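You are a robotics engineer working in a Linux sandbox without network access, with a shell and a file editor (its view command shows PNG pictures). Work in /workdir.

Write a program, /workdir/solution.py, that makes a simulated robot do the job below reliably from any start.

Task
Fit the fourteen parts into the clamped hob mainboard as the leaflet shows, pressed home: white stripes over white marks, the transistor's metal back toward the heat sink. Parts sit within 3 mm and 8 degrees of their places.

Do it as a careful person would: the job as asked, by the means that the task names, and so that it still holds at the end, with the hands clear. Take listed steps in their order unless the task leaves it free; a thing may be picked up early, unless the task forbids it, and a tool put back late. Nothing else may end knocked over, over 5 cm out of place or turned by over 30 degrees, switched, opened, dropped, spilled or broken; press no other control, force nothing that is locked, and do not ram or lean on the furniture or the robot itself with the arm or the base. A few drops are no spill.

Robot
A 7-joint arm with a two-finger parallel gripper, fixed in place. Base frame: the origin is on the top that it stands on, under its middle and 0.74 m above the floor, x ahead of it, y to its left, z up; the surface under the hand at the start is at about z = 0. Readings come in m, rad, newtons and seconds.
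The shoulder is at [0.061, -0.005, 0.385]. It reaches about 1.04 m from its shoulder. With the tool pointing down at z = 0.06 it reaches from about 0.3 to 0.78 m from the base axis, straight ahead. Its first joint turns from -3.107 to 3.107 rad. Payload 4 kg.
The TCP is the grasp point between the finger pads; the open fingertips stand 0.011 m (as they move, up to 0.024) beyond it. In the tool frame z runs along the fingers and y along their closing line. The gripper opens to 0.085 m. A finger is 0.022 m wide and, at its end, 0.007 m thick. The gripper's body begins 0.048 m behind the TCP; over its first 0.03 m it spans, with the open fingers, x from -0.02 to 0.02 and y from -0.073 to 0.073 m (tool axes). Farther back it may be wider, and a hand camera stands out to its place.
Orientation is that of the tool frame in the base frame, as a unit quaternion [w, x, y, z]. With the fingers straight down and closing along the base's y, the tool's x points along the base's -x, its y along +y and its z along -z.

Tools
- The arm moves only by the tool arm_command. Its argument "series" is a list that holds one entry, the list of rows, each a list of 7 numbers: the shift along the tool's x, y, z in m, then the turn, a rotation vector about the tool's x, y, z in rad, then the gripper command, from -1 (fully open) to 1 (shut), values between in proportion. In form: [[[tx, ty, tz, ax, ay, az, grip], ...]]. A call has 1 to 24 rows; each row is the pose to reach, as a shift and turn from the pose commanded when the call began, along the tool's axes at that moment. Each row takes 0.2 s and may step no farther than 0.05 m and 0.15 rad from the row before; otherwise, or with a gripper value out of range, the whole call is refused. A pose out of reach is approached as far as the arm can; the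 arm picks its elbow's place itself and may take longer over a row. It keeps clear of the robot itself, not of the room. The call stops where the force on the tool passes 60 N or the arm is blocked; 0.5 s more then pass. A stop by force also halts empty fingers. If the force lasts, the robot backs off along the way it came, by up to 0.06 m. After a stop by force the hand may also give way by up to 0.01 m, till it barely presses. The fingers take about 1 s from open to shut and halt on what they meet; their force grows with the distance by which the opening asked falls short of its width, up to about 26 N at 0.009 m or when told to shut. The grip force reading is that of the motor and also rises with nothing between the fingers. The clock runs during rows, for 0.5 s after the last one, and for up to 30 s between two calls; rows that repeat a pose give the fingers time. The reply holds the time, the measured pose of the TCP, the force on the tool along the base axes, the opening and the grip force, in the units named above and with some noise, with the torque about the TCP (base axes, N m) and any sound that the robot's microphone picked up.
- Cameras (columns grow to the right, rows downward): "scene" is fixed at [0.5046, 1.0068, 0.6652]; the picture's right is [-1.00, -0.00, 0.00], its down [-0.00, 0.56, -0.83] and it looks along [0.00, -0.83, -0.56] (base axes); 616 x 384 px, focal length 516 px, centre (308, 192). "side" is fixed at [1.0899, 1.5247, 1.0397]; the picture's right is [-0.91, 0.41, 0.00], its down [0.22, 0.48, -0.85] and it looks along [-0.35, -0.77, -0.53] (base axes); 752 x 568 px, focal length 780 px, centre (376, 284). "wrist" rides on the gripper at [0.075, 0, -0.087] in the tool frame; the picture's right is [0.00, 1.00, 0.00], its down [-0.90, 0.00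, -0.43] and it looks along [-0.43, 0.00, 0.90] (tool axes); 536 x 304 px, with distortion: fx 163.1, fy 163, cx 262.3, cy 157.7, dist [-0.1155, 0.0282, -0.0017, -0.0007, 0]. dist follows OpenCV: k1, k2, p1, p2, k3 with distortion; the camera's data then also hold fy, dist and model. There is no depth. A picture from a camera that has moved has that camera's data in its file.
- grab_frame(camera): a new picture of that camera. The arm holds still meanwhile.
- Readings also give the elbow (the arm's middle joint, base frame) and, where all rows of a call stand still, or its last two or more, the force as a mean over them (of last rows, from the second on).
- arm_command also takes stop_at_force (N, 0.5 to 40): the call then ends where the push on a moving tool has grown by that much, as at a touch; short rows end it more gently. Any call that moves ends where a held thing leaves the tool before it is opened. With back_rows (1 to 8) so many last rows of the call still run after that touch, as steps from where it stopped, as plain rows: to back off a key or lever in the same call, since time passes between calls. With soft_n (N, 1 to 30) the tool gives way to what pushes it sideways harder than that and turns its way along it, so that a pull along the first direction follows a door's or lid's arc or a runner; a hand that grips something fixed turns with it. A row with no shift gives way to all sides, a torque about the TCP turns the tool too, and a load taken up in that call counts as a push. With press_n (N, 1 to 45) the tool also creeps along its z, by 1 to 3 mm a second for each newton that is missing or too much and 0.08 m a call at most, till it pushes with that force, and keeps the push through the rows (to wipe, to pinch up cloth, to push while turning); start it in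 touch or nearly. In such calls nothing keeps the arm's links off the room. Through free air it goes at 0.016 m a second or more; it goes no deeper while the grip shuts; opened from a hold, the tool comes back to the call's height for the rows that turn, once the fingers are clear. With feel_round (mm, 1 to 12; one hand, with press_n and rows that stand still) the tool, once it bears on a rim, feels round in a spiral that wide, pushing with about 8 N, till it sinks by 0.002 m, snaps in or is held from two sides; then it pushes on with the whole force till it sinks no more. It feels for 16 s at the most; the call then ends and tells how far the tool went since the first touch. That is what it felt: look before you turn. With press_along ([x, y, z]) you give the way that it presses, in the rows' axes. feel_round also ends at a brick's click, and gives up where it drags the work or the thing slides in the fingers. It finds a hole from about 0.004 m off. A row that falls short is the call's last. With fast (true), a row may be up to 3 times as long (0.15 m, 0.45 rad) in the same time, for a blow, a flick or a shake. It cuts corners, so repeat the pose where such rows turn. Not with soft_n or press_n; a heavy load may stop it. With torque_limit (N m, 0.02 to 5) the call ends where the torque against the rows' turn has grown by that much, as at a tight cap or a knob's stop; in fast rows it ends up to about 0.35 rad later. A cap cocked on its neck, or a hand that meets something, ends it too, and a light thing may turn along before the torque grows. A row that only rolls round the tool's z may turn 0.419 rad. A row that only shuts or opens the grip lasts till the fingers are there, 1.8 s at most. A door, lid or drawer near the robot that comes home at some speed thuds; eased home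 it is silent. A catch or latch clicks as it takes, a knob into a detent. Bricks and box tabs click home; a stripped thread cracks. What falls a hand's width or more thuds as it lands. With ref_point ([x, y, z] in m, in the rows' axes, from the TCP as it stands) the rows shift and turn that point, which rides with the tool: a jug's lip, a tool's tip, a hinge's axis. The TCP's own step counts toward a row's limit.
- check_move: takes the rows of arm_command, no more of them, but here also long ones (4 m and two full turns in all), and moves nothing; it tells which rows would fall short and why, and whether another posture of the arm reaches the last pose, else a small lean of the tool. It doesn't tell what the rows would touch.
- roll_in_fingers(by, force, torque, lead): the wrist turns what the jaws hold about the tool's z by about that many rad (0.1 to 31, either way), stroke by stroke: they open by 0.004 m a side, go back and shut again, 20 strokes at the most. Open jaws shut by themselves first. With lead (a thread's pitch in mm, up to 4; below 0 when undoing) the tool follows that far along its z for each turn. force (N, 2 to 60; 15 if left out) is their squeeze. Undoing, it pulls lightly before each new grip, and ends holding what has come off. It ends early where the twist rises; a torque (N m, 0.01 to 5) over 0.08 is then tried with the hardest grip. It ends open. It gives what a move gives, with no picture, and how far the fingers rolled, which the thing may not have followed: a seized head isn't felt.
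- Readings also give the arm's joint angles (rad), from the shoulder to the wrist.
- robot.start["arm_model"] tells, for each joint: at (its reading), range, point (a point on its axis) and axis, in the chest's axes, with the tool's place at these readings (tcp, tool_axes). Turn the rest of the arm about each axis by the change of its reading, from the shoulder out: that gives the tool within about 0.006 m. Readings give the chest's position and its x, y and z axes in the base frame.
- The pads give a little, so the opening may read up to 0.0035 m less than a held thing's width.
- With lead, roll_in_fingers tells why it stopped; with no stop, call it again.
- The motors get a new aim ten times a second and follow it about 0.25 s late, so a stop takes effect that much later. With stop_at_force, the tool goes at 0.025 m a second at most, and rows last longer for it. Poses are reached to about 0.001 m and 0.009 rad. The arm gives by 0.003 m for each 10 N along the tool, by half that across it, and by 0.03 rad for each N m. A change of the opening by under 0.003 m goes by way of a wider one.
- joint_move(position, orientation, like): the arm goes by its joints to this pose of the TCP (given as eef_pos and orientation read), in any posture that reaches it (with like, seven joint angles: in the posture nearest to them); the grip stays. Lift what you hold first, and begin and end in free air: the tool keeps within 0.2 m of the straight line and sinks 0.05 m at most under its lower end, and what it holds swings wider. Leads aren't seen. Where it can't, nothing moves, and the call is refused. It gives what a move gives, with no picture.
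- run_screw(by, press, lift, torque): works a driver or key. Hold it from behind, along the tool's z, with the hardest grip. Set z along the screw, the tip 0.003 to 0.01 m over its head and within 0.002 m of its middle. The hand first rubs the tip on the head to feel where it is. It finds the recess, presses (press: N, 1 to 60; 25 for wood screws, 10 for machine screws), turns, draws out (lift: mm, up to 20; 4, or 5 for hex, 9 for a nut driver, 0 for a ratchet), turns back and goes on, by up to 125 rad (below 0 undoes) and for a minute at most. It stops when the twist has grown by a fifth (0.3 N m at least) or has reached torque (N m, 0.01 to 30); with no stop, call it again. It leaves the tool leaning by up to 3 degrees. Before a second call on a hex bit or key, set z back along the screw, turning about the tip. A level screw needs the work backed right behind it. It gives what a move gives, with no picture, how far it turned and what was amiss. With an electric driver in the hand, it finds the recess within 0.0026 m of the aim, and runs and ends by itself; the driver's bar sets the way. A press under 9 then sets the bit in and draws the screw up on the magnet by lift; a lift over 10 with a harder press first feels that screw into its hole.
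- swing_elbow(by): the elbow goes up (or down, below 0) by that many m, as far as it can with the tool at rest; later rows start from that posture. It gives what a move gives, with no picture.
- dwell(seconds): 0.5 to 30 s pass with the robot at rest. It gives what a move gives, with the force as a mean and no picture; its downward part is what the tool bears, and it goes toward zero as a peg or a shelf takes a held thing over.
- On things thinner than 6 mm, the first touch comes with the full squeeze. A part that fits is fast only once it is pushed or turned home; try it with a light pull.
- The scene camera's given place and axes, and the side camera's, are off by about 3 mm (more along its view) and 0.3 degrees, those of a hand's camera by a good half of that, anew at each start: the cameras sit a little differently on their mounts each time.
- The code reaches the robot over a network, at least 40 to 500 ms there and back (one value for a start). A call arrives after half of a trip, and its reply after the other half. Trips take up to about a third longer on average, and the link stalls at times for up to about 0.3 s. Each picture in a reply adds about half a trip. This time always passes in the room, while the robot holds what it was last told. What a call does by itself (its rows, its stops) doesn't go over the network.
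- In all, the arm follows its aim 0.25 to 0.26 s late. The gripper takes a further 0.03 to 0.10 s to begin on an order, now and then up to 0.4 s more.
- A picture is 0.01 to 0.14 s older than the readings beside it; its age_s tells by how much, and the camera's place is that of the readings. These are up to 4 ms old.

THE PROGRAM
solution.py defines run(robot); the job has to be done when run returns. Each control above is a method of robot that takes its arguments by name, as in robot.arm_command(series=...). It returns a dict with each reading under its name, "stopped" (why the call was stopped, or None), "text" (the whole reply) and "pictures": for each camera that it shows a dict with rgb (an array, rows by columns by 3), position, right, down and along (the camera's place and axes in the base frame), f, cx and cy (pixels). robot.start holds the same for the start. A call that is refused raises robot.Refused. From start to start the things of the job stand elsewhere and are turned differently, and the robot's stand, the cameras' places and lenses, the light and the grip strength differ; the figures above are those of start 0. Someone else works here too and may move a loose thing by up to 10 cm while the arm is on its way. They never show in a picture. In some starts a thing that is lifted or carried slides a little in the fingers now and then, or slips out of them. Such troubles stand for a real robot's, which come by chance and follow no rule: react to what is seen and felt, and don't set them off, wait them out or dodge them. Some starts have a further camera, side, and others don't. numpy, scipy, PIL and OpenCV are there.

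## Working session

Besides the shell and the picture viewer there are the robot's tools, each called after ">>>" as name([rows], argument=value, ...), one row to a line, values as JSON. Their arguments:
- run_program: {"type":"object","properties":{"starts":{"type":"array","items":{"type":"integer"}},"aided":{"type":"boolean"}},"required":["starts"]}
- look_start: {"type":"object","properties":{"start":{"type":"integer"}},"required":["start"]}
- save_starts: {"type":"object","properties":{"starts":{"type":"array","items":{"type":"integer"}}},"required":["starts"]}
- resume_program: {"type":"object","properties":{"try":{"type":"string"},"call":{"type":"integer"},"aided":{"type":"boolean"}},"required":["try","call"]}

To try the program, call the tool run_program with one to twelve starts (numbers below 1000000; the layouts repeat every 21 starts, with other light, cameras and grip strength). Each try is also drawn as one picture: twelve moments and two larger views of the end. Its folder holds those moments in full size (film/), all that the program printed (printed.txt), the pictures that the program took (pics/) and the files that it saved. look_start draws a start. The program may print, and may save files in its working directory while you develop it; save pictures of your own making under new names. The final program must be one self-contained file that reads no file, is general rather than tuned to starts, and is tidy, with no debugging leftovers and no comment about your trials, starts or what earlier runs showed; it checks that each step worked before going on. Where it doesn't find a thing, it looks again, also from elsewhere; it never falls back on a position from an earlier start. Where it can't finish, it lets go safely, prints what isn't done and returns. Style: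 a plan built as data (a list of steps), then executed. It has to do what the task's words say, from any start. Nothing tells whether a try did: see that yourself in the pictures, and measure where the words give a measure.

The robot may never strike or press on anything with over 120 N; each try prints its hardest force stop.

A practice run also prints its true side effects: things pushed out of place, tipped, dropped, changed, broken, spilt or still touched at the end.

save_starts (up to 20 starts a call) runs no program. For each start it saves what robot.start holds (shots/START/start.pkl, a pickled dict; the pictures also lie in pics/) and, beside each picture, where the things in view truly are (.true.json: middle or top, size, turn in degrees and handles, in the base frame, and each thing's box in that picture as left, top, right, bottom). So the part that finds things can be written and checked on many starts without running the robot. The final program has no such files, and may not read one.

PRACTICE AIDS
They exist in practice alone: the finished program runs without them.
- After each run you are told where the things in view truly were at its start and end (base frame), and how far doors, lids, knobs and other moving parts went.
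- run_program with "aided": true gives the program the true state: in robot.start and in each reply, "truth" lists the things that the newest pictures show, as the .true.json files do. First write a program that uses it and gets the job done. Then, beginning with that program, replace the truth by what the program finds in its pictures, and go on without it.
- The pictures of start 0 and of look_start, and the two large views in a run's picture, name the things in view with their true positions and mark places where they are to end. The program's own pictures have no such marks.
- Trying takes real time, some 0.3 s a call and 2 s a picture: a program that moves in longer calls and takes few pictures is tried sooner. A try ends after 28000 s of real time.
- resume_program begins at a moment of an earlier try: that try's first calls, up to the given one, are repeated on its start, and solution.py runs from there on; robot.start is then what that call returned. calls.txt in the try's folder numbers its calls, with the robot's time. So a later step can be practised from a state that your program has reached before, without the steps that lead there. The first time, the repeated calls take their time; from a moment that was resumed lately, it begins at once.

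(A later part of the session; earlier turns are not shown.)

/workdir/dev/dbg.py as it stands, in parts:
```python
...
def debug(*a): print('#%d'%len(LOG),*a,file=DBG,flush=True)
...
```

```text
    ~~~~~~~~~~~^^^^^^^^^^^^^^^^^^
  File "solution.py", line 1880, in let_go
    arm.rise(rise)
    ~~~~~~~~^^^^^^
  File "solution.py", line 505, in rise
    if height > 0 and not self.move(goal, step=0.008 if height < 0.07 else 0.03, rest=0):
                          ~~~~~~~~~^^^^^^^^^^^^^^^^^^^^^^^^^^^^^^^^^^^^^^^^^^^^^^^^^^^^^
  File "solution.py", line 485, in move
    return self.follow(self.line(self.aim, T, step) + [T] * rest, **options)
           ~~~~~~~~~~~^^^^^^^^^^^^^^^^^^^^^^^^^^^^^^^^^^^^^^^^^^^^^^^^^^^^^^
  File "solution.py", line 466, in follow
    self.read(self.robot.arm_command(series=[self.rows(batch, grips[i:i + 22])], **options))
              ~~~~~~~~~~~~~~~~~~~~~~^^^^^^^^^^^^^^^^^^^^^^^^^^^^^^^^^^^^^^^^^^^^^^^^^^^^^^^
  File "solution.py", line 114, in f
    if len(LOG)>1500: raise RuntimeError('watchdog')
                      ^^^^^^^^^^^^^^^^^^^^^^^^^^^^^^
RuntimeError: watchdog
cpu 1099 wall 6499 calls 1501

start 5: the program ran to its end; ended at 3771 s after 1271 calls; force stops 0; side effects: none; picture: runs/021_start5/film.png
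truly, at the start (base frame, m): heat sink middle [0.649, 0.369, 0.019], turned 127.0 degrees; power transistor middle [0.618, 0.297, 0.022], turned -135.0 degrees; rectifier module middle [0.217, -0.104, 0.021], turned -135.0 degrees; ring choke middle [0.583, 0.134, 0.008], turned -55.0 degrees; black film capacitor middle [0.283, -0.222, 0.009], turned 117.0 degrees; control card middle [0.238, -0.153, 0.025], turned -135.0 degrees; grey film capacitor middle [0.311, 0.332, 0.01], turned -42.0 degrees; small transformer middle [0.811, 0.19, 0.014], turned 99.0 degrees; ceramic fuse middle [0.361, 0.192, 0.003], turned 17.0 degrees; yellow film capacitor middle [0.742, 0.17, 0.007], turned 143.0 degrees; white relay middle [0.314, -0.046, 0.008], turned 58.0 degrees; blue can capacitor middle [0.108, -0.245, 0.007], turned 136.0 degrees; purple can capacitor middle [0.722, 0.231, 0.006], turned -118.0 degrees; buzzer middle [0.369, -0.238, 0.01], turned -153.0 degrees; leaflet middle [0.602, -0.056, 0.133], turned -133.0 degrees; pink parts block middle [0.574, 0.253, 0.007], turned -135.0 degrees
truly, at the end (base frame, m): heat sink middle [0.467, 0.079, 0.034], turned -135.0 degrees; power transistor middle [0.472, 0.111, 0.029], turned -135.0 degrees; rectifier module middle [0.394, 0.304, 0.002], turned 60.0 degrees; ring choke middle [0.41, 0.022, 0.035], turned -135.0 degrees; black film capacitor middle [0.371, -0.017, 0.032], turned 45.0 degrees; control card middle [0.435, 0.115, 0.032], turned -135.0 degrees; grey film capacitor middle [0.383, 0.055, 0.033], turned 45.0 degrees; small transformer middle [0.342, 0.014, 0.028], turned -135.0 degrees; ceramic fuse middle [0.426, 0.158, 0.027], turned 45.0 degrees; yellow film capacitor middle [0.392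, 0.123, 0.028], turned -135.0 degrees; white relay middle [0.365, 0.096, 0.026], turned -135.0 degrees; blue can capacitor middle [0.342, 0.074, 0.03], turned -135.0 degrees; purple can capacitor middle [0.323, 0.054, 0.027], turned -135.0 degrees; buzzer middle [0.302, 0.033, 0.024], turned 45.0 degrees; pink parts block middle [0.225, -0.1, 0.012], turned -137.0 degrees; leaflet middle [0.602, -0.056, 0.133], turned -133.0 degrees
rectifier: the fingers did not shut on it as they should; trying again
rectifier: the fingers did not shut on it as they should; trying again
rectifier: the fingers did not shut on it as they should; trying again
rectifier: it has been moved; trying again
Not done: the rectifier is not fitted
black capacitor: the pins do not find their holes; trying again
transformer: test drop; trying again
grey capacitor: test drop; trying again
grey capacitor: it is not to be seen; trying again
control card: test drop; trying again
control card: the fingers did not shut on it as they should; trying again
control card: the fingers did not shut on it as they should; trying again
relay: test drop; trying again
purple can: test drop; trying again
Not fitted: ['rectifier']
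cpu 989 wall 6201 calls 1271

start 7: the program ran to its end; ended at 4179 s after 1501 calls; force stops 0; side effects: none; picture: runs/021_start7/film.png
truly, at the start (base frame, m): heat sink middle [0.46, -0.337, 0.014], turned -175.0 degrees; power transistor middle [0.497, -0.227, 0.022], turned 180.0 degrees; rectifier module middle [-0.049, -0.208, 0.021], turned 178.0 degrees; ring choke middle [0.51, -0.448, 0.008], turned -163.0 degrees; black film capacitor middle [-0.23, -0.315, 0.009], turned 84.0 degrees; control card middle [-0.071, -0.257, 0.025], turned 178.0 degrees; grey film capacitor middle [0.25, -0.132, 0.01], turned 98.0 degrees; small transformer middle [0.328, -0.266, 0.015], turned 80.0 degrees; ceramic fuse middle [-0.157, -0.32, 0.003], turned -128.0 degrees; yellow film capacitor middle [0.297, -0.043, 0.007], turned 121.0 degrees; white relay middle [0.093, -0.369, 0.008], turned 126.0 degrees; blue can capacitor middle [-0.088, -0.466, 0.007], turned 115.0 degrees; purple can capacitor middle [0.31, -0.346, 0.006], turned -16.0 degrees; buzzer middle [-0.026, -0.317, 0.01], turned -37.0 degrees; leaflet middle [0.191, -0.497, 0.133], turned -180.0 degrees
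truly, at the end (base frame, m): heat sink middle [0.236, -0.274, 0.033], turned 0.0 degrees; power transistor middle [0.262, -0.255, 0.028], turned 180.0 degrees; rectifier module middle [0.464, -0.063, 0.002], turned 0.0 degrees; ring choke middle [0.156, -0.274, 0.035], turned 180.0 degrees; black film capacitor middle [0.1, -0.274, 0.031], turned 180.0 degrees; control card middle [0.185, -0.246, 0.037], turned -179.0 degrees; grey film capacitor middle [0.16, -0.232, 0.033], turned 0.0 degrees; small transformer middle [0.102, -0.232, 0.028], turned 180.0 degrees; ceramic fuse middle [0.265, -0.19, 0.032], turned 180.0 degrees; yellow film capacitor middle [0.214, -0.19, 0.028], turned 180.0 degrees; white relay middle [0.176, -0.19, 0.025], turned 0.0 degrees; blue can capacitor middle [-0.088, -0.466, 0.007], turned 115.0 degrees; purple can capacitor middle [0.31, -0.346, 0.006], turned -16.0 degrees; buzzer middle [-0.026, -0.317, 0.01], turned -37.0 degrees; pink parts block middle [0.435, -0.228, 0.007], turned 180.0 degrees; leaflet middle [0.191, -0.497, 0.133], turned -180.0 degrees
ard: it is not to be seen; trying again
control card: it is not to be seen; trying again
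control card: it is not to be seen; trying again
control card: it is not to be seen; trying again
control card: it is not to be seen; trying again
control card: it is not to be seen; trying again
control card: it is not to be seen; trying again
control card: it is not to be seen; trying again
Not done: the control card is not fitted
relay: it slipped out of the fingers; trying again
relay: test drop; trying again
yellow capacitor: test drop; trying again
fuse: it slipped out of the fingers; trying again
fuse: the fingers did not shut on it as they should; trying again
Traceback (most recent call last):
  File "solution.py", line 2140, in run
    try: _run(Rec(robot))
         ~~~~^^^^^^^^^^^^
  File "solution.py", line 2102, in run
    action(*arguments)
    ~~~~~~^^^^^^^^^^^^
  File "solution.py", line 2081, in fit
    self.advance(part)
    ~~~~~~~~~~~~^^^^^^
  File "solution.py", line 2068, in advance
    return self.transfer(part, moves[0], self.clip_in if part.shape == 'rod' else self.plug_in)
           ~~~~~~~~~~~~~^^^^^^^^^^^^^^^^^^^^^^^^^^^^^^^^^^^^^^^^^^^^^^^^^^^^^^^^^^^^^^^^^^^^^^^
  File "solution.py", line 1997, in transfer
    finish(part, held, move)
    ~~~~~~^^^^^^^^^^^^^^^^^^
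  File "solution.py", line 1988, in clip_in
    self.finish(part, shifted(self.scene.seats(part)[0], 2 * MM * Z))
    ~~~~~~~~~~~^^^^^^^^^^^^^^^^^^^^^^^^^^^^^^^^^^^^^^^^^^^^^^^^^^^^^^
  File "solution.py", line 1960, in finish
    self.push_home(part, seat)
    ~~~~~~~~~~~~~~^^^^^^^^^^^^
  File "solution.py", line 1947, in push_home
    rise = self.approach(home, self.scene.obstacles(), 0)
  File "solution.py", line 1817, in approach
    if not travel(arm, hover, obstacles, opening, load, [goal]):
           ~~~~~~^^^^^^^^^^^^^^^^^^^^^^^^^^^^^^^^^^^^^^^^^^^^^^
  File "solution.py", line 1381, in travel
    if arm.follow(rising + poses, [arm.grip] * len(rising) + [grip] * len(poses)):
       ~~~~~~~~~~^^^^^^^^^^^^^^^^^^^^^^^^^^^^^^^^^^^^^^^^^^^^^^^^^^^^^^^^^^^^^^^^
  File "solution.py", line 466, in follow
    self.read(self.robot.arm_command(series=[self.rows(batch, grips[i:i + 22])], **options))
              ~~~~~~~~~~~~~~~~~~~~~~^^^^^^^^^^^^^^^^^^^^^^^^^^^^^^^^^^^^^^^^^^^^^^^^^^^^^^^
  File "solution.py", line 114, in f
    if len(LOG)>1500: raise RuntimeError('watchdog')
                      ^^^^^^^^^^^^^^^^^^^^^^^^^^^^^^
RuntimeError: watchdog
cpu 1150 wall 6727 calls 1501

start 9: the program ran to its end; ended at 2567 s after 958 calls; force stops 0; side effects: none; picture: runs/021_start9/film.png
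truly, at the start (base frame, m): heat sink middle [0.813, 0.149, 0.019], turned 121.0 degrees; power transistor middle [0.653, 0.372, 0.022], turned -132.0 degrees; rectifier module middle [0.275, -0.025, 0.021], turned -136.0 degrees; ring choke middle [0.509, 0.059, 0.017], turned -135.0 degrees; black film capacitor middle [0.408, -0.041, 0.009], turned 106.0 degrees; control card middle [0.295, -0.075, 0.025], turned -136.0 degrees; grey film capacitor middle [0.641, 0.177, 0.01], turned 135.0 degrees; small transformer middle [0.739, 0.393, 0.014], turned -153.0 degrees; ceramic fuse middle [0.562, 0.105, 0.003], turned -120.0 degrees; yellow film capacitor middle [0.685, 0.206, 0.007], turned 23.0 degrees; white relay middle [0.327, -0.116, 0.008], turned -38.0 degrees; blue can capacitor middle [0.393, -0.086, 0.007], turned -68.0 degrees; purple can capacitor middle [0.484, 0.37, 0.006], turned 105.0 degrees; buzzer middle [0.368, 0.04, 0.01], turned -157.0 degrees; pink parts block middle [0.611, 0.326, 0.007], turned -132.0 degrees
truly, at the end (base frame, m): heat sink middle [0.537, 0.15, 0.033], turned 45.0 degrees; power transistor middle [0.542, 0.182, 0.028], turned -135.0 degrees; rectifier module middle [0.51, 0.149, 0.027], turned -135.0 degrees; ring choke middle [0.48, 0.093, 0.036], turned 45.0 degrees; black film capacitor middle [0.441, 0.054, 0.031], turned -135.0 degrees; control card middle [0.505, 0.186, 0.031], turned -135.0 degrees; grey film capacitor middle [0.454, 0.126, 0.032], turned -135.0 degrees; small transformer middle [0.413, 0.085, 0.028], turned 45.0 degrees; ceramic fuse middle [0.492, 0.233, 0.023], turned 146.0 degrees; yellow film capacitor middle [0.463, 0.194, 0.028], turned 45.0 degrees; white relay middle [0.436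, 0.167, 0.025], turned 45.0 degrees; blue can capacitor middle [0.413, 0.144, 0.03], turned -135.0 degrees; purple can capacitor middle [0.393, 0.124, 0.027], turned -135.0 degrees; buzzer middle [0.373, 0.104, 0.024], turned 45.0 degrees; pink parts block middle [0.271, -0.028, 0.012], turned -136.0 degrees; leaflet middle [0.626, -0.048, 0.133], turned -136.0 degrees
heat sink: it slipped out of the fingers; trying again
black capacitor: test drop; trying again
relay: test drop; trying again
fuse: the fingers did not shut on it as they should; trying again
fuse: the fingers did not shut on it as they should; trying again
fuse: test drop; trying again
fuse: it slipped out of the fingers; trying again
fuse: it slipped out of the fingers; trying again
fuse: it slipped out of the fingers; trying again
Not done: the fuse is not fitted
Not fitted: ['fuse']
cpu 643 wall 4529 calls 958

start 10: the program ran to its end; ended at 2741 s after 1043 calls; force stops 0; side effects: none; picture: runs/021_start10/film.png
truly, at the start (base frame, m): heat sink middle [0.648, 0.248, 0.023], turned -5.0 degrees; power transistor middle [0.794, 0.301, 0.022], turned -119.0 degrees; rectifier module middle [0.289, -0.072, 0.021], turned -144.0 degrees; ring choke middle [0.438, 0.268, 0.008], turned -66.0 degrees; black film capacitor middle [0.532, -0.071, 0.014], turned 62.0 degrees; control card middle [0.303, -0.124, 0.025], turned -144.0 degrees; grey film capacitor middle [0.648, 0.024, 0.014], turned 127.0 degrees; small transformer middle [0.434, 0.153, 0.014], turned 33.0 degrees; ceramic fuse middle [0.369, -0.276, 0.003], turned -137.0 degrees; yellow film capacitor middle [0.628, -0.005, 0.007], turned -138.0 degrees; white relay middle [0.6, -0.234, 0.008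], turned 116.0 degrees; blue can capacitor middle [0.457, -0.121, 0.007], turned 176.0 degrees; purple can capacitor middle [0.576, 0.395, 0.006], turned 88.0 degrees; buzzer middle [0.468, -0.149, 0.01], turned 128.0 degrees; leaflet middle [0.776, -0.063, 0.133], turned -134.0 degrees; pink parts block middle [0.285, -0.075, 0.012], turned -144.0 degrees
truly, at the end (base frame, m): heat sink middle [0.608, 0.079, 0.034], turned -135.0 degrees; power transistor middle [0.613, 0.111, 0.029], turned -135.0 degrees; rectifier module middle [0.581, 0.079, 0.027], turned -135.0 degrees; ring choke middle [0.552, 0.023, 0.035], turned 45.0 degrees; black film capacitor middle [0.512, -0.017, 0.032], turned 45.0 degrees; control card middle [0.576, 0.115, 0.031], turned -135.0 degrees; grey film capacitor middle [0.525, 0.055, 0.032], turned 45.0 degrees; small transformer middle [0.484, 0.014, 0.028], turned -135.0 degrees; ceramic fuse middle [0.6, 0.106, 0.023], turned 69.0 degrees; yellow film capacitor middle [0.533, 0.123, 0.028], turned 45.0 degrees; white relay middle [0.507, 0.096, 0.026], turned 45.0 degrees; blue can capacitor middle [0.484, 0.073, 0.03], turned -135.0 degrees; purple can capacitor middle [0.464, 0.054, 0.027], turned -135.0 degrees; buzzer middle [0.444, 0.034, 0.024], turned -135.0 degrees; pink parts block middle [0.285, -0.075, 0.012], turned -144.0 degrees; leaflet middle [0.777, -0.064, 0.133], turned -134.0 degrees
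heat sink: the fingers met something; trying again
relay: test drop; trying again
fuse: the fingers did not shut on it as they should; trying again
fuse: stopped in row 16: the held thing left the tool; the commanded pose is now the measured one; trying again
fuse: it is not where it seemed to be; trying again
fuse: it is not where it seemed to be; trying again
fuse: the fingers did not shut on it as they should; trying again
Not done: the fuse is not fitted
purple can: test drop; trying again
blue can: test drop; trying again
Not fitted: ['fuse']
cpu 708 wall 4858 calls 1043

start 11: the program ran to its end; ended at 3463 s after 1379 calls; force stops 0; side effects: none; picture: runs/021_start11/film.png
truly, at the start (base frame, m): heat sink middle [0.208, 0.551, 0.014], turned -88.0 degrees; power transistor middle [0.306, 0.657, 0.022], turned -88.0 degrees; rectifier module middle [0.217, 0.091, 0.021], turned -98.0 degrees; ring choke middle [0.485, 0.646, 0.008], turned 49.0 degrees; black film capacitor middle [0.448, 0.309, 0.009], turned -85.0 degrees; control card middle [0.264, 0.064, 0.025], turned -98.0 degrees; grey film capacitor middle [0.459, 0.345, 0.015], turned -175.0 degrees; small transformer middle [0.185, 0.656, 0.014], turned 15.0 degrees; ceramic fuse middle [0.318, 0.325, 0.023], turned -159.0 degrees; yellow film capacitor middle [0.175, 0.469, 0.007], turned 128.0 degrees; white relay middle [0.338, 0.118, 0.008], turned 170.0 degrees; blue can capacitor middle [0.402, 0.179, 0.007], turned -160.0 degrees; purple can capacitor middle [0.203, 0.309, 0.006], turned -2.0 degrees; buzzer middle [0.291, -0.097, 0.01], turned -160.0 degrees; leaflet middle [0.597, 0.356, 0.133], turned -91.0 degrees; pink parts block middle [0.217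, 0.086, 0.012], turned -98.0 degrees
truly, at the end (base frame, m): heat sink middle [0.374, 0.386, 0.033], turned 90.0 degrees; power transistor middle [0.355, 0.412, 0.028], turned -90.0 degrees; rectifier module middle [0.355, 0.366, 0.028], turned -90.0 degrees; ring choke middle [0.374, 0.306, 0.035], turned 90.0 degrees; black film capacitor middle [0.374, 0.25, 0.032], turned 90.0 degrees; control card middle [0.326, 0.388, 0.031], turned -90.0 degrees; grey film capacitor middle [0.332, 0.31, 0.032], turned -90.0 degrees; small transformer middle [0.332, 0.252, 0.028], turned -90.0 degrees; ceramic fuse middle [0.307, 0.381, 0.023], turned -90.0 degrees; yellow film capacitor middle [0.29, 0.364, 0.028], turned -90.0 degrees; white relay middle [0.29, 0.326, 0.025], turned 90.0 degrees; blue can capacitor middle [0.29, 0.294, 0.03], turned -90.0 degrees; purple can capacitor middle [0.29, 0.266, 0.028], turned -90.0 degrees; buzzer middle [0.29, 0.237, 0.024], turned -90.0 degrees; pink parts block middle [0.217, 0.084, 0.012], turned -98.0 degrees; leaflet middle [0.597, 0.356, 0.133], turned -91.0 degrees
transistor: test drop; trying again
rectifier: test drop; trying again
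ring choke: it is not where it seemed to be; trying again
relay: test drop; trying again
yellow capacitor: test drop; trying again
fuse: test drop; trying again
fuse: it is not where it seemed to be; trying again
fuse: the fingers did not shut on it as they should; trying again
fuse: the fingers did not shut on it as they should; trying again
fuse: it slipped out of the fingers; trying again
fuse: the fingers did not shut on it as they should; trying again
Not done: the fuse is not fitted
buzzer: test drop; trying again
blue can: test drop; trying again
blue can: the pins do not find their holes; trying again
Not fitted: ['fuse']
cpu 967 wall 6042 calls 1379

start 13: the program ran to its end; ended at 3279 s after 1144 calls; force stops 0; side effects: none; picture: runs/021_start13/film.png
truly, at the start (base frame, m): heat sink middle [0.386, 0.126, 0.019], turned 75.0 degrees; power transistor middle [0.689, 0.226, 0.022], turned -135.0 degrees; rectifier module middle [0.25, -0.108, 0.021], turned -163.0 degrees; ring choke middle [0.748, 0.251, 0.008], turned -90.0 degrees; black film capacitor middle [0.541, -0.083, 0.009], turned -153.0 degrees; control card middle [0.246, -0.161, 0.025], turned -163.0 degrees; grey film capacitor middle [0.498, 0.273, 0.01], turned -28.0 degrees; small transformer middle [0.619, -0.041, 0.014], turned 122.0 degrees; ceramic fuse middle [0.416, -0.061, 0.023], turned -119.0 degrees; yellow film capacitor middle [0.691, 0.031, 0.007], turned -138.0 degrees; white relay middle [0.359, -0.232, 0.008], turned 101.0 degrees; blue can capacitor middle [0.414, -0.196, 0.007], turned 67.0 degrees; purple can capacitor middle [0.713, 0.072, 0.006], turned -152.0 degrees; buzzer middle [0.138, -0.187, 0.008], turned 110.0 degrees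; leaflet middle [0.641, -0.205, 0.133], turned -135.0 degrees; pink parts block middle [0.645, 0.183, 0.007], turned -135.0 degrees
truly, at the end (base frame, m): heat sink middle [0.537, 0.009, 0.033], turned 45.0 degrees; power transistor middle [0.542, 0.04, 0.028], turned -135.0 degrees; rectifier module middle [0.557, 0.208, 0.009], turned 45.0 degrees; ring choke middle [0.481, -0.048, 0.036], turned 45.0 degrees; black film capacitor middle [0.441, -0.087, 0.031], turned 45.0 degrees; control card middle [0.504, 0.044, 0.031], turned -135.0 degrees; grey film capacitor middle [0.454, -0.016, 0.032], turned -135.0 degrees; small transformer middle [0.413, -0.056, 0.028], turned -135.0 degrees; ceramic fuse middle [0.497, 0.087, 0.027], turned 45.0 degrees; yellow film capacitor middle [0.463, 0.053, 0.029], turned 45.0 degrees; white relay middle [0.435, 0.025, 0.025], turned -135.0 degrees; blue can capacitor middle [0.413, 0.003, 0.03], turned -135.0 degrees; purple can capacitor middle [0.393, -0.017, 0.028], turned -135.0 degrees; buzzer middle [0.373, -0.037, 0.024], turned 45.0 degrees; pink parts block middle [0.246, -0.109, 0.012], turned -163.0 degrees; leaflet middle [0.641, -0.205, 0.133], turned -135.0 degrees
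rectifier: test drop; trying again
rectifier: it is not where it seemed to be; trying again
rectifier: it has been moved; trying again
rectifier: the fingers did not shut on it as they should; trying again
Not done: the rectifier is not fitted
transformer: test drop; trying again
grey capacitor: test drop; trying again
control card: test drop; trying again
control card: the fingers did not shut on it as they should; trying again
relay: test drop; trying again
yellow capacitor: test drop; trying again
fuse: it slipped out of the fingers; trying again
purple can: test drop; trying again
blue can: test drop; trying again
Not fitted: ['rectifier']
cpu 834 wall 5573 calls 1144

start 15: the program ran to its end; ended at 3342 s after 1247 calls; force stops 0; side effects: none; picture: runs/021_start15/film.png
truly, at the start (base frame, m): heat sink middle [0.345, -0.196, 0.019], turned 38.0 degrees; power transistor middle [0.447, -0.327, 0.022], turned -180.0 degrees; rectifier module middle [-0.12, -0.279, 0.021], turned 176.0 degrees; ring choke middle [0.464, -0.078, 0.008], turned 128.0 degrees; black film capacitor middle [0.014, -0.43, 0.009], turned 177.0 degrees; control card middle [-0.143, -0.327, 0.025], turned 176.0 degrees; grey film capacitor middle [0.234, -0.234, 0.01], turned -4.0 degrees; small transformer middle [0.362, -0.446, 0.014], turned -108.0 degrees; ceramic fuse middle [-0.105, -0.429, 0.003], turned -80.0 degrees; yellow film capacitor middle [0.47, -0.417, 0.014], turned 119.0 degrees; white relay middle [-0.036, -0.389, 0.008], turned 81.0 degrees; blue can capacitor middle [0.167, -0.214, 0.007], turned -57.0 degrees; purple can capacitor middle [0.552, -0.372, 0.006], turned 15.0 degrees; buzzer middle [-0.109, -0.523, 0.01], turned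 116.0 degrees; pink parts block middle [0.385, -0.327, 0.007], turned -180.0 degrees
truly, at the end (base frame, m): heat sink middle [0.186, -0.374, 0.033], turned 180.0 degrees; power transistor middle [0.212, -0.355, 0.028], turned 0.0 degrees; rectifier module middle [0.166, -0.355, 0.027], turned 180.0 degrees; ring choke middle [0.106, -0.374, 0.036], turned -180.0 degrees; black film capacitor middle [0.05, -0.374, 0.031], turned -180.0 degrees; control card middle [0.188, -0.326, 0.032], turned -180.0 degrees; grey film capacitor middle [0.11, -0.332, 0.032], turned 180.0 degrees; small transformer middle [0.052, -0.332, 0.028], turned 180.0 degrees; ceramic fuse middle [0.211, -0.29, 0.027], turned 0.0 degrees; yellow film capacitor middle [0.164, -0.29, 0.028], turned 0.0 degrees; white relay middle [0.126, -0.29, 0.025], turned 0.0 degrees; blue can capacitor middle [0.094, -0.29, 0.03], turned 180.0 degrees; purple can capacitor middle [0.066, -0.29, 0.028], turned 180.0 degrees; buzzer middle [0.037, -0.29, 0.024], turned -180.0 degrees; pink parts block middle [-0.126, -0.279, 0.012], turned 177.0 degrees; leaflet middle [0.157, -0.585, 0.133], turned 177.0 degrees
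transistor: test drop; trying again
transistor: it is not where it seemed to be; trying again
transistor: it is not where it seemed to be; trying again
transistor: it is not to be seen; trying again
transformer: test drop; trying again
yellow capacitor: test drop; trying again
buzzer: the arm finds no way there; trying again
buzzer: test drop; trying again
purple can: test drop; trying again
blue can: test drop; trying again
Not fitted: []
cpu 906 wall 5840 calls 1247

start 16: the program ran to its end; ended at 3746 s after 1496 calls; force stops 0; side effects: none; picture: runs/021_start16/film.png
truly, at the start (base frame, m): heat sink middle [0.468, 0.488, 0.019], turned 87.0 degrees; power transistor middle [0.644, 0.389, 0.022], turned -131.0 degrees; rectifier module middle [0.241, -0.013, 0.021], turned -134.0 degrees; ring choke middle [0.488, 0.289, 0.008], turned 56.0 degrees; black film capacitor middle [0.133, -0.215, 0.009], turned -108.0 degrees; control card middle [0.263, -0.062, 0.025], turned -134.0 degrees; grey film capacitor middle [0.755, 0.19, 0.01], turned 159.0 degrees; small transformer middle [0.522, 0.416, 0.014], turned -4.0 degrees; ceramic fuse middle [0.314, -0.034, 0.017], turned -106.0 degrees; yellow film capacitor middle [0.312, 0.361, 0.007], turned 153.0 degrees; white relay middle [0.206, -0.14, 0.008], turned 132.0 degrees; blue can capacitor middle [0.333, -0.084, 0.007], turned -88.0 degrees; purple can capacitor middle [0.361, 0.232, 0.006], turned -166.0 degrees; buzzer middle [0.47, 0.066, 0.01], turned -18.0 degrees; leaflet middle [0.598, -0.009, 0.133], turned -134.0 degrees; pink parts block middle [0.603, 0.343, 0.007], turned -131.0 degrees
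truly, at the end (base frame, m): heat sink middle [0.467, 0.15, 0.034], turned -135.0 degrees; power transistor middle [0.472, 0.182, 0.028], turned -135.0 degrees; rectifier module middle [0.439, 0.149, 0.027], turned -135.0 degrees; ring choke middle [0.41, 0.094, 0.035], turned 45.0 degrees; black film capacitor middle [0.37, 0.054, 0.032], turned 45.0 degrees; control card middle [0.434, 0.185, 0.031], turned -135.0 degrees; grey film capacitor middle [0.383, 0.126, 0.032], turned 45.0 degrees; small transformer middle [0.342, 0.085, 0.028], turned 45.0 degrees; ceramic fuse middle [0.426, 0.228, 0.027], turned -135.0 degrees; yellow film capacitor middle [0.392, 0.194, 0.029], turned 45.0 degrees; white relay middle [0.365, 0.167, 0.025], turned 45.0 degrees; blue can capacitor middle [0.342, 0.144, 0.03], turned -135.0 degrees; purple can capacitor middle [0.322, 0.124, 0.027], turned -135.0 degrees; buzzer middle [0.155, 0.32, 0.008], turned 96.0 degrees; pink parts block middle [0.237, -0.018, 0.012], turned -134.0 degrees; leaflet middle [0.598, -0.01, 0.133], turned -134.0 degrees
heat sink: it is not where it seemed to be; trying again
heat sink: it is not to be seen; trying again
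heat sink: it is not to be seen; trying again
heat sink: it is not where it seemed to be; trying again
black capacitor: test drop; trying again
grey capacitor: test drop; trying again
grey capacitor: the pins do not find their holes; trying again
grey capacitor: the pins do not find their holes; trying again
relay: test drop; trying again
yellow capacitor: test drop; trying again
fuse: test drop; trying again
fuse: the fingers did not shut on it as they should; trying again
fuse: the fingers did not shut on it as they should; trying again
fuse: the fingers did not shut on it as they should; trying again
buzzer: the fingers met something; trying again
buzzer: test drop; trying again
buzzer: it is not to be seen; trying again
buzzer: it is not to be seen; trying again
buzzer: it is not to be seen; trying again
buzzer: it is not to be seen; trying again
buzzer: it is not to be seen; trying again
buzzer: it is not to be seen; trying again
Not done: the buzzer is not fitted
purple can: test drop; trying again
blue can: test drop; trying again
Not fitted: ['buzzer']
cpu 1061 wall 6362 calls 1496

start 17: the program ran to its end; ended at 3912 s after 1501 calls; force stops 0; side effects: pb buzzer is still touched; picture: runs/021_start17/film.png
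truly, at the start (base frame, m): heat sink middle [0.385, -0.503, 0.019], turned -90.0 degrees; power transistor middle [0.397, -0.327, 0.022], turned 180.0 degrees; rectifier module middle [-0.188, -0.324, 0.021], turned 179.0 degrees; ring choke middle [0.182, -0.22, 0.008], turned 131.0 degrees; black film capacitor middle [-0.031, -0.46, 0.009], turned 57.0 degrees; control card middle [-0.209, -0.373, 0.025], turned 179.0 degrees; grey film capacitor middle [0.14, -0.459, 0.01], turned 141.0 degrees; small transformer middle [0.347, -0.138, 0.014], turned -112.0 degrees; ceramic fuse middle [0.093, -0.207, 0.003], turned 8.0 degrees; yellow film capacitor middle [0.093, -0.448, 0.007], turned -178.0 degrees; white relay middle [-0.072, -0.348, 0.008], turned -37.0 degrees; blue can capacitor middle [-0.218, -0.457, 0.007], turned 44.0 degrees; purple can capacitor middle [0.265, -0.44, 0.006], turned 157.0 degrees; buzzer middle [-0.326, -0.448, 0.01], turned 177.0 degrees; leaflet middle [0.08, -0.588, 0.133], turned 180.0 degrees; pink parts block middle [-0.193, -0.324, 0.012], turned 179.0 degrees
truly, at the end (base frame, m): heat sink middle [0.136, -0.374, 0.033], turned 0.0 degrees; power transistor middle [0.162, -0.355, 0.029], turned 180.0 degrees; rectifier module middle [0.116, -0.355, 0.028], turned 180.0 degrees; ring choke middle [0.078, -0.334, 0.028], turned 16.0 degrees; black film capacitor middle [0.0, -0.374, 0.031], turned 180.0 degrees; control card middle [0.138, -0.326, 0.032], turned 180.0 degrees; grey film capacitor middle [0.449, -0.376, 0.014], turned 90.0 degrees; small transformer middle [0.002, -0.332, 0.028], turned 180.0 degrees; ceramic fuse middle [0.163, -0.29, 0.027], turned 0.0 degrees; yellow film capacitor middle [0.114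, -0.29, 0.028], turned 180.0 degrees; white relay middle [0.076, -0.29, 0.025], turned -180.0 degrees; blue can capacitor middle [-0.218, -0.457, 0.007], turned 44.0 degrees; purple can capacitor middle [0.265, -0.44, 0.006], turned 157.0 degrees; buzzer middle [-0.013, -0.289, 0.027], turned -179.0 degrees; pink parts block middle [-0.192, -0.324, 0.012], turned 179.0 degrees; leaflet middle [0.08, -0.588, 0.133], turned -180.0 degrees
 did not shut on it as they should; trying again
Not done: the grey capacitor is not fitted
control card: test drop; trying again
control card: the fingers did not shut on it as they should; trying again
control card: the fingers did not shut on it as they should; trying again
relay: test drop; trying again
fuse: test drop; trying again
fuse: it slipped out of the fingers; trying again
fuse: it slipped out of the fingers; trying again
fuse: the fingers did not shut on it as they should; trying again
buzzer: stopped in row 2: the held thing left the tool; the commanded pose is now the measured one; trying again
buzzer: the arm finds no way there; trying again
Traceback (most recent call last):
  File "solution.py", line 2140, in run
    try: _run(Rec(robot))
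         ~~~~^^^^^^^^^^^^
  File "solution.py", line 2102, in run
    action(*arguments)
    ~~~~~~^^^^^^^^^^^^
  File "solution.py", line 2081, in fit
    self.advance(part)
    ~~~~~~~~~~~~^^^^^^
  File "solution.py", line 2068, in advance
    return self.transfer(part, moves[0], self.clip_in if part.shape == 'rod' else self.plug_in)
           ~~~~~~~~~~~~~^^^^^^^^^^^^^^^^^^^^^^^^^^^^^^^^^^^^^^^^^^^^^^^^^^^^^^^^^^^^^^^^^^^^^^^
  File "solution.py", line 1997, in transfer
    finish(part, held, move)
    ~~~~~~^^^^^^^^^^^^^^^^^^
  File "solution.py", line 1970, in plug_in
    if not self.feel_holes(home, pins, move.grip.hold > 2.2):
           ~~~~~~~~~~~~~~~^^^^^^^^^^^^^^^^^^^^^^^^^^^^^^^^^^
  File "solution.py", line 1935, in feel_holes
    if self.caught(across, rim):
       ~~~~~~~~~~~^^^^^^^^^^^^^
  File "solution.py", line 1918, in caught
    felt = self.slide(-across, 1.9 * MM)
  File "solution.py", line 1895, in slide
    arm.press(LIGHT_PUSH, 4, 1.1 * MM * way)
    ~~~~~~~~~^^^^^^^^^^^^^^^^^^^^^^^^^^^^^^^
  File "solution.py", line 520, in press
    self.follow([shifted(self.aim, shift)] * rows, press_n=force, press_along=(-self.aim[2, :3]).tolist(), **options)
    ~~~~~~~~~~~^^^^^^^^^^^^^^^^^^^^^^^^^^^^^^^^^^^^^^^^^^^^^^^^^^^^^^^^^^^^^^^^^^^^^^^^^^^^^^^^^^^^^^^^^^^^^^^^^^^^^^
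  File "solution.py", line 466, in follow
    self.read(self.robot.arm_command(series=[self.rows(batch, grips[i:i + 22])], **options))
              ~~~~~~~~~~~~~~~~~~~~~~^^^^^^^^^^^^^^^^^^^^^^^^^^^^^^^^^^^^^^^^^^^^^^^^^^^^^^^
  File "solution.py", line 114, in f
    if len(LOG)>1500: raise RuntimeError('watchdog')
                      ^^^^^^^^^^^^^^^^^^^^^^^^^^^^^^
RuntimeError: watchdog
cpu 1102 wall 6476 calls 1501
```

```bash
cd /workdir; cp -r src old/src8; cat > dev/w.sh <<'EOF'
#!/bin/bash
# w.sh RUN PART : the log lines of a part's attempts
awk -v p="$2" '/=====/{on=index($0,"===== "p)>0} on{print}' /workdir/runs/$1/debug.txt | grep -v "travel\|=====\| map \| spot \|descend\|slide\|it sank\|NOWAY\|DETOUR\|${3:-zzzz}" | sed -E "s/stopped in row [0-9]+: the force on the tool changed.*/touch/; s/; the commanded pose is now the measured one//; s/([0-9]\.[0-9]{3})[0-9]+/\1/g; s/ None$//; s/, /,/g; s/  +/ /g; s/-?0\.0([],])/0\1/g; s/\.0([],])/\1/g; s/\{'name.*'centre': //; s/'size.*'yaw'/yaw/; s/'//g; s/ $2//; s/TROUBLE/!!/" | cut -c1-190
EOF
chmod +x dev/w.sh; dev/w.sh 021_start5 rectifier
```

```text
#102 NO VIEW [ 0.216 -0.104 0.024 ] [-0.69 0.723 0.8 ]
#102 inspect 2 (0.6,0.58,0.062,False,at [250.6,-4.7,24] up [0,0,1] yaw 0,ERR [-1,-0.3,0] dyaw 0 tilt 0/0)
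#108 inspect 4 (0.59,0.58,0.061,False,at [250.6,-4.6,24] up [0,0,1] yaw 0,ERR [-0.8,-0.4,0] dyaw 0 tilt 0/0)
#108 move plug_in 8.0 0.9 0.03 0.004 [[1,0,0],[0,-0.5,-0.9]] at [-36,23,30] up [0,0,1] yaw 0
#110 hover 0.548 0.038 0.038
#114 shut 0.000 0.03 [-0.056 0.399 -0.089] [-0.1 -0.09 0.37]
#116 !! the fingers did not shut on it as they should
#121 NO VIEW [ 0.216 -0.104 0.024 ] [-0.710 0.703 0.8 ]
#121 inspect 2 (0.58,0.58,0.07,False,at [238.8,-2.5,24] up [0,0,1] yaw 1,ERR [-1,-0.6,0] dyaw 1 tilt 0/0)
#126 inspect 4 (0.58,0.58,0.06,False,at [238.9,-2.2,24] up [0,0,1] yaw 0,ERR [-0.8,-0.8,0] dyaw 0 tilt 0/0)
#126 move plug_in 7.7 0.9 0.03 0.004 [[-1,0,0],[0,-0.5,-0.9]] at [-36,23,30] up [0,0,1] yaw 0
#129 hover None 0.037 0.038
#134 shut 0.0 0.03 [ 0.532 -1.355 0.069] [-0.94 -0.88 0.66]
#136 !! the fingers did not shut on it as they should
#141 NO VIEW [ 0.226 -0.097 0.024 ] [-0.702 0.711 0.8 ]
#141 inspect 2 (0.58,0.56,0.051,False,at [236.6,-1.5,24] up [0,0,1] yaw 0,ERR [-0.7,-0.6,0] dyaw 2 tilt 0/0)
#146 inspect 4 (0.58,0.57,0.053,False,at [236.7,-1.4,24] up [0,0,1] yaw -1,ERR [-0.7,-0.8,0] dyaw 0 tilt 0/0)
#146 move set_down 3.9 3.0 0.03 0.004 [[1,0,0],[0,-0.8,-0.5]] at [-211,-81.8,13.7] up [0,0.53,0.85] yaw 180
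#148 hover 0.102 0.038 0.038
#153 shut 0.029 0.03 [-0.782 -0.725 -0.300] [-0.05 -0.05 -0.1 ]
#158 down [-1.207 0.669 -0.218] [-0.5 0.3 -0.7] touch
#172 inspect 3 (0.41,0.45,0.048,True,at [-210.8,-83.6,11.5] up [0,0.71,0.7] yaw -179,ERR [-0.8,0.2,-0.6] dyaw 0 tilt 45/45)
#172 move set_down 3.5 2.2 0.03 0.004 [[1,0,0],[0,-0.9,-0.5]] at [-211,-81.8,13.7] up [0,0.53,0.85] yaw 180
#175 hover 0.182 0.038 0.038
#180 STOP stopped in row 2: the held thing left the tool [1.1,-0.2,-0.7]
#180 shut 0.0 0.03 [-0.259 -0.414 0.054] [-0.06 -0.18 1.43]
#182 !! the fingers did not shut on it as they should
#193 inspect 3 (0.54,0.61,0.048,False,at [-199.6,-100,2.5] up [0,1,0] yaw -176,ERR [-0.1,0.3,0.5] dyaw 0 tilt 89/90)
#193 move set_down 4.0 3.9 0.03 0.004 [[-1,0,0],[0,-1,0]] at [-281,-81.8,13.7] up [0,0.53,0.85] yaw 180
#195 hover 0.583 0.037 0.038
#200 shut 0.030 0.03 [ 0.128 -0.077 -0.015] [ 0.06 0.18 -0.12]
#204 down [ 0.900 0.159 -0.394] [-0.4 0.6 1. ] touch
#215 inspect 3 (0.38,0.42,0.094,True,at [-281.3,-83.6,11.2] up [0.01,0.73,0.68] yaw 179,ERR [-1,0,0.2] dyaw 0 tilt 46/45)
#215 move set_down 1.5 2.3 0.03 0.004 [[1,0,0],[0,-0.9,-0.5]] at [-281,-81.8,13.7] up [0,0.53,0.85] yaw 180
#218 hover 0.220 0.038 0.038
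#223 shut 0.03 0.03 [-0.136 0.054 -0.924] [-0.08 -0.08 0.05]
#227 down [0.680 0.285 0.109] [ 0.1 -0.2 0. ] touch
#239 inspect 3 (0.39,0.43,0.098,True,at [-280.6,-82.9,11.7] up [0.01,0.7,0.71] yaw -179,ERR [0.1,0,-0.4] dyaw 0 tilt 44/44)
#239 move set_down 2.0 3.8 0.03 0.004 [[1,0,0],[0,-1,-0.1]] at [-165,-165,2.5] up [0,1,0] yaw 165
#243 hover 0.016 0.037 0.038
#243 !! it has been moved
#278 NO VIEW [ 0.226 -0.095 0.014 ] [-0.863 0.253 1. ]
#278 errors [(rectifier,ERR [6,-3.6,-7.5] dyaw 0)]
#278 SURVEY 891.7 9 [] 38
#290 inspect 3 (0.39,0.38,0.06,True,at [-280.9,-82.8,11.3] up [0,0.72,0.69] yaw -179,ERR [0.3,0.1,-0.7] dyaw 0 tilt 46/44)
#297 inspect 5 (0.45,0.4,0.039,True,at [-280.7,-82.8,11.6] up [0.02,0.72,0.69] yaw -179,ERR [0.2,0.1,-0.5] dyaw 0 tilt 46/44)
#297 move set_down 1.2 2.3 0.03 0.004 [[-1,0,0],[0,-1,-0.2]] at [-165,-165,2.5] up [0,1,0] yaw -164
#301 hover 0.486 0.037 0.038
#306 shut 0.029 0.03 [-0.036 0.563 -0.072 ] [0.06 0.28 0.16]
#310 down [ 0.421 -0.969 -0.369] [-0.1 0.4 1.2] touch
#320 inspect 3 (0.49,0.58,0.056,False,at [-163.6,-165.2,2.5] up [0,1,0] yaw -165,ERR [-1,-0.5,0.5] dyaw -1 tilt 89/90)
#320 move set_down 0.7 3.9 0.03 0.004 [[1,0,0],[0,-1,0]] at [-165,-165,2.5] up [0,1,0] yaw -164
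#322 hover 0.541 0.038 0.038
#327 shut 0.030 0.03 [-0.251 -0.289 -1.215] [ 0.17 -0.14 0.13]
#331 down [-0.580 0.163 0.1 ] [-0.3 0.2 0.3] touch
```

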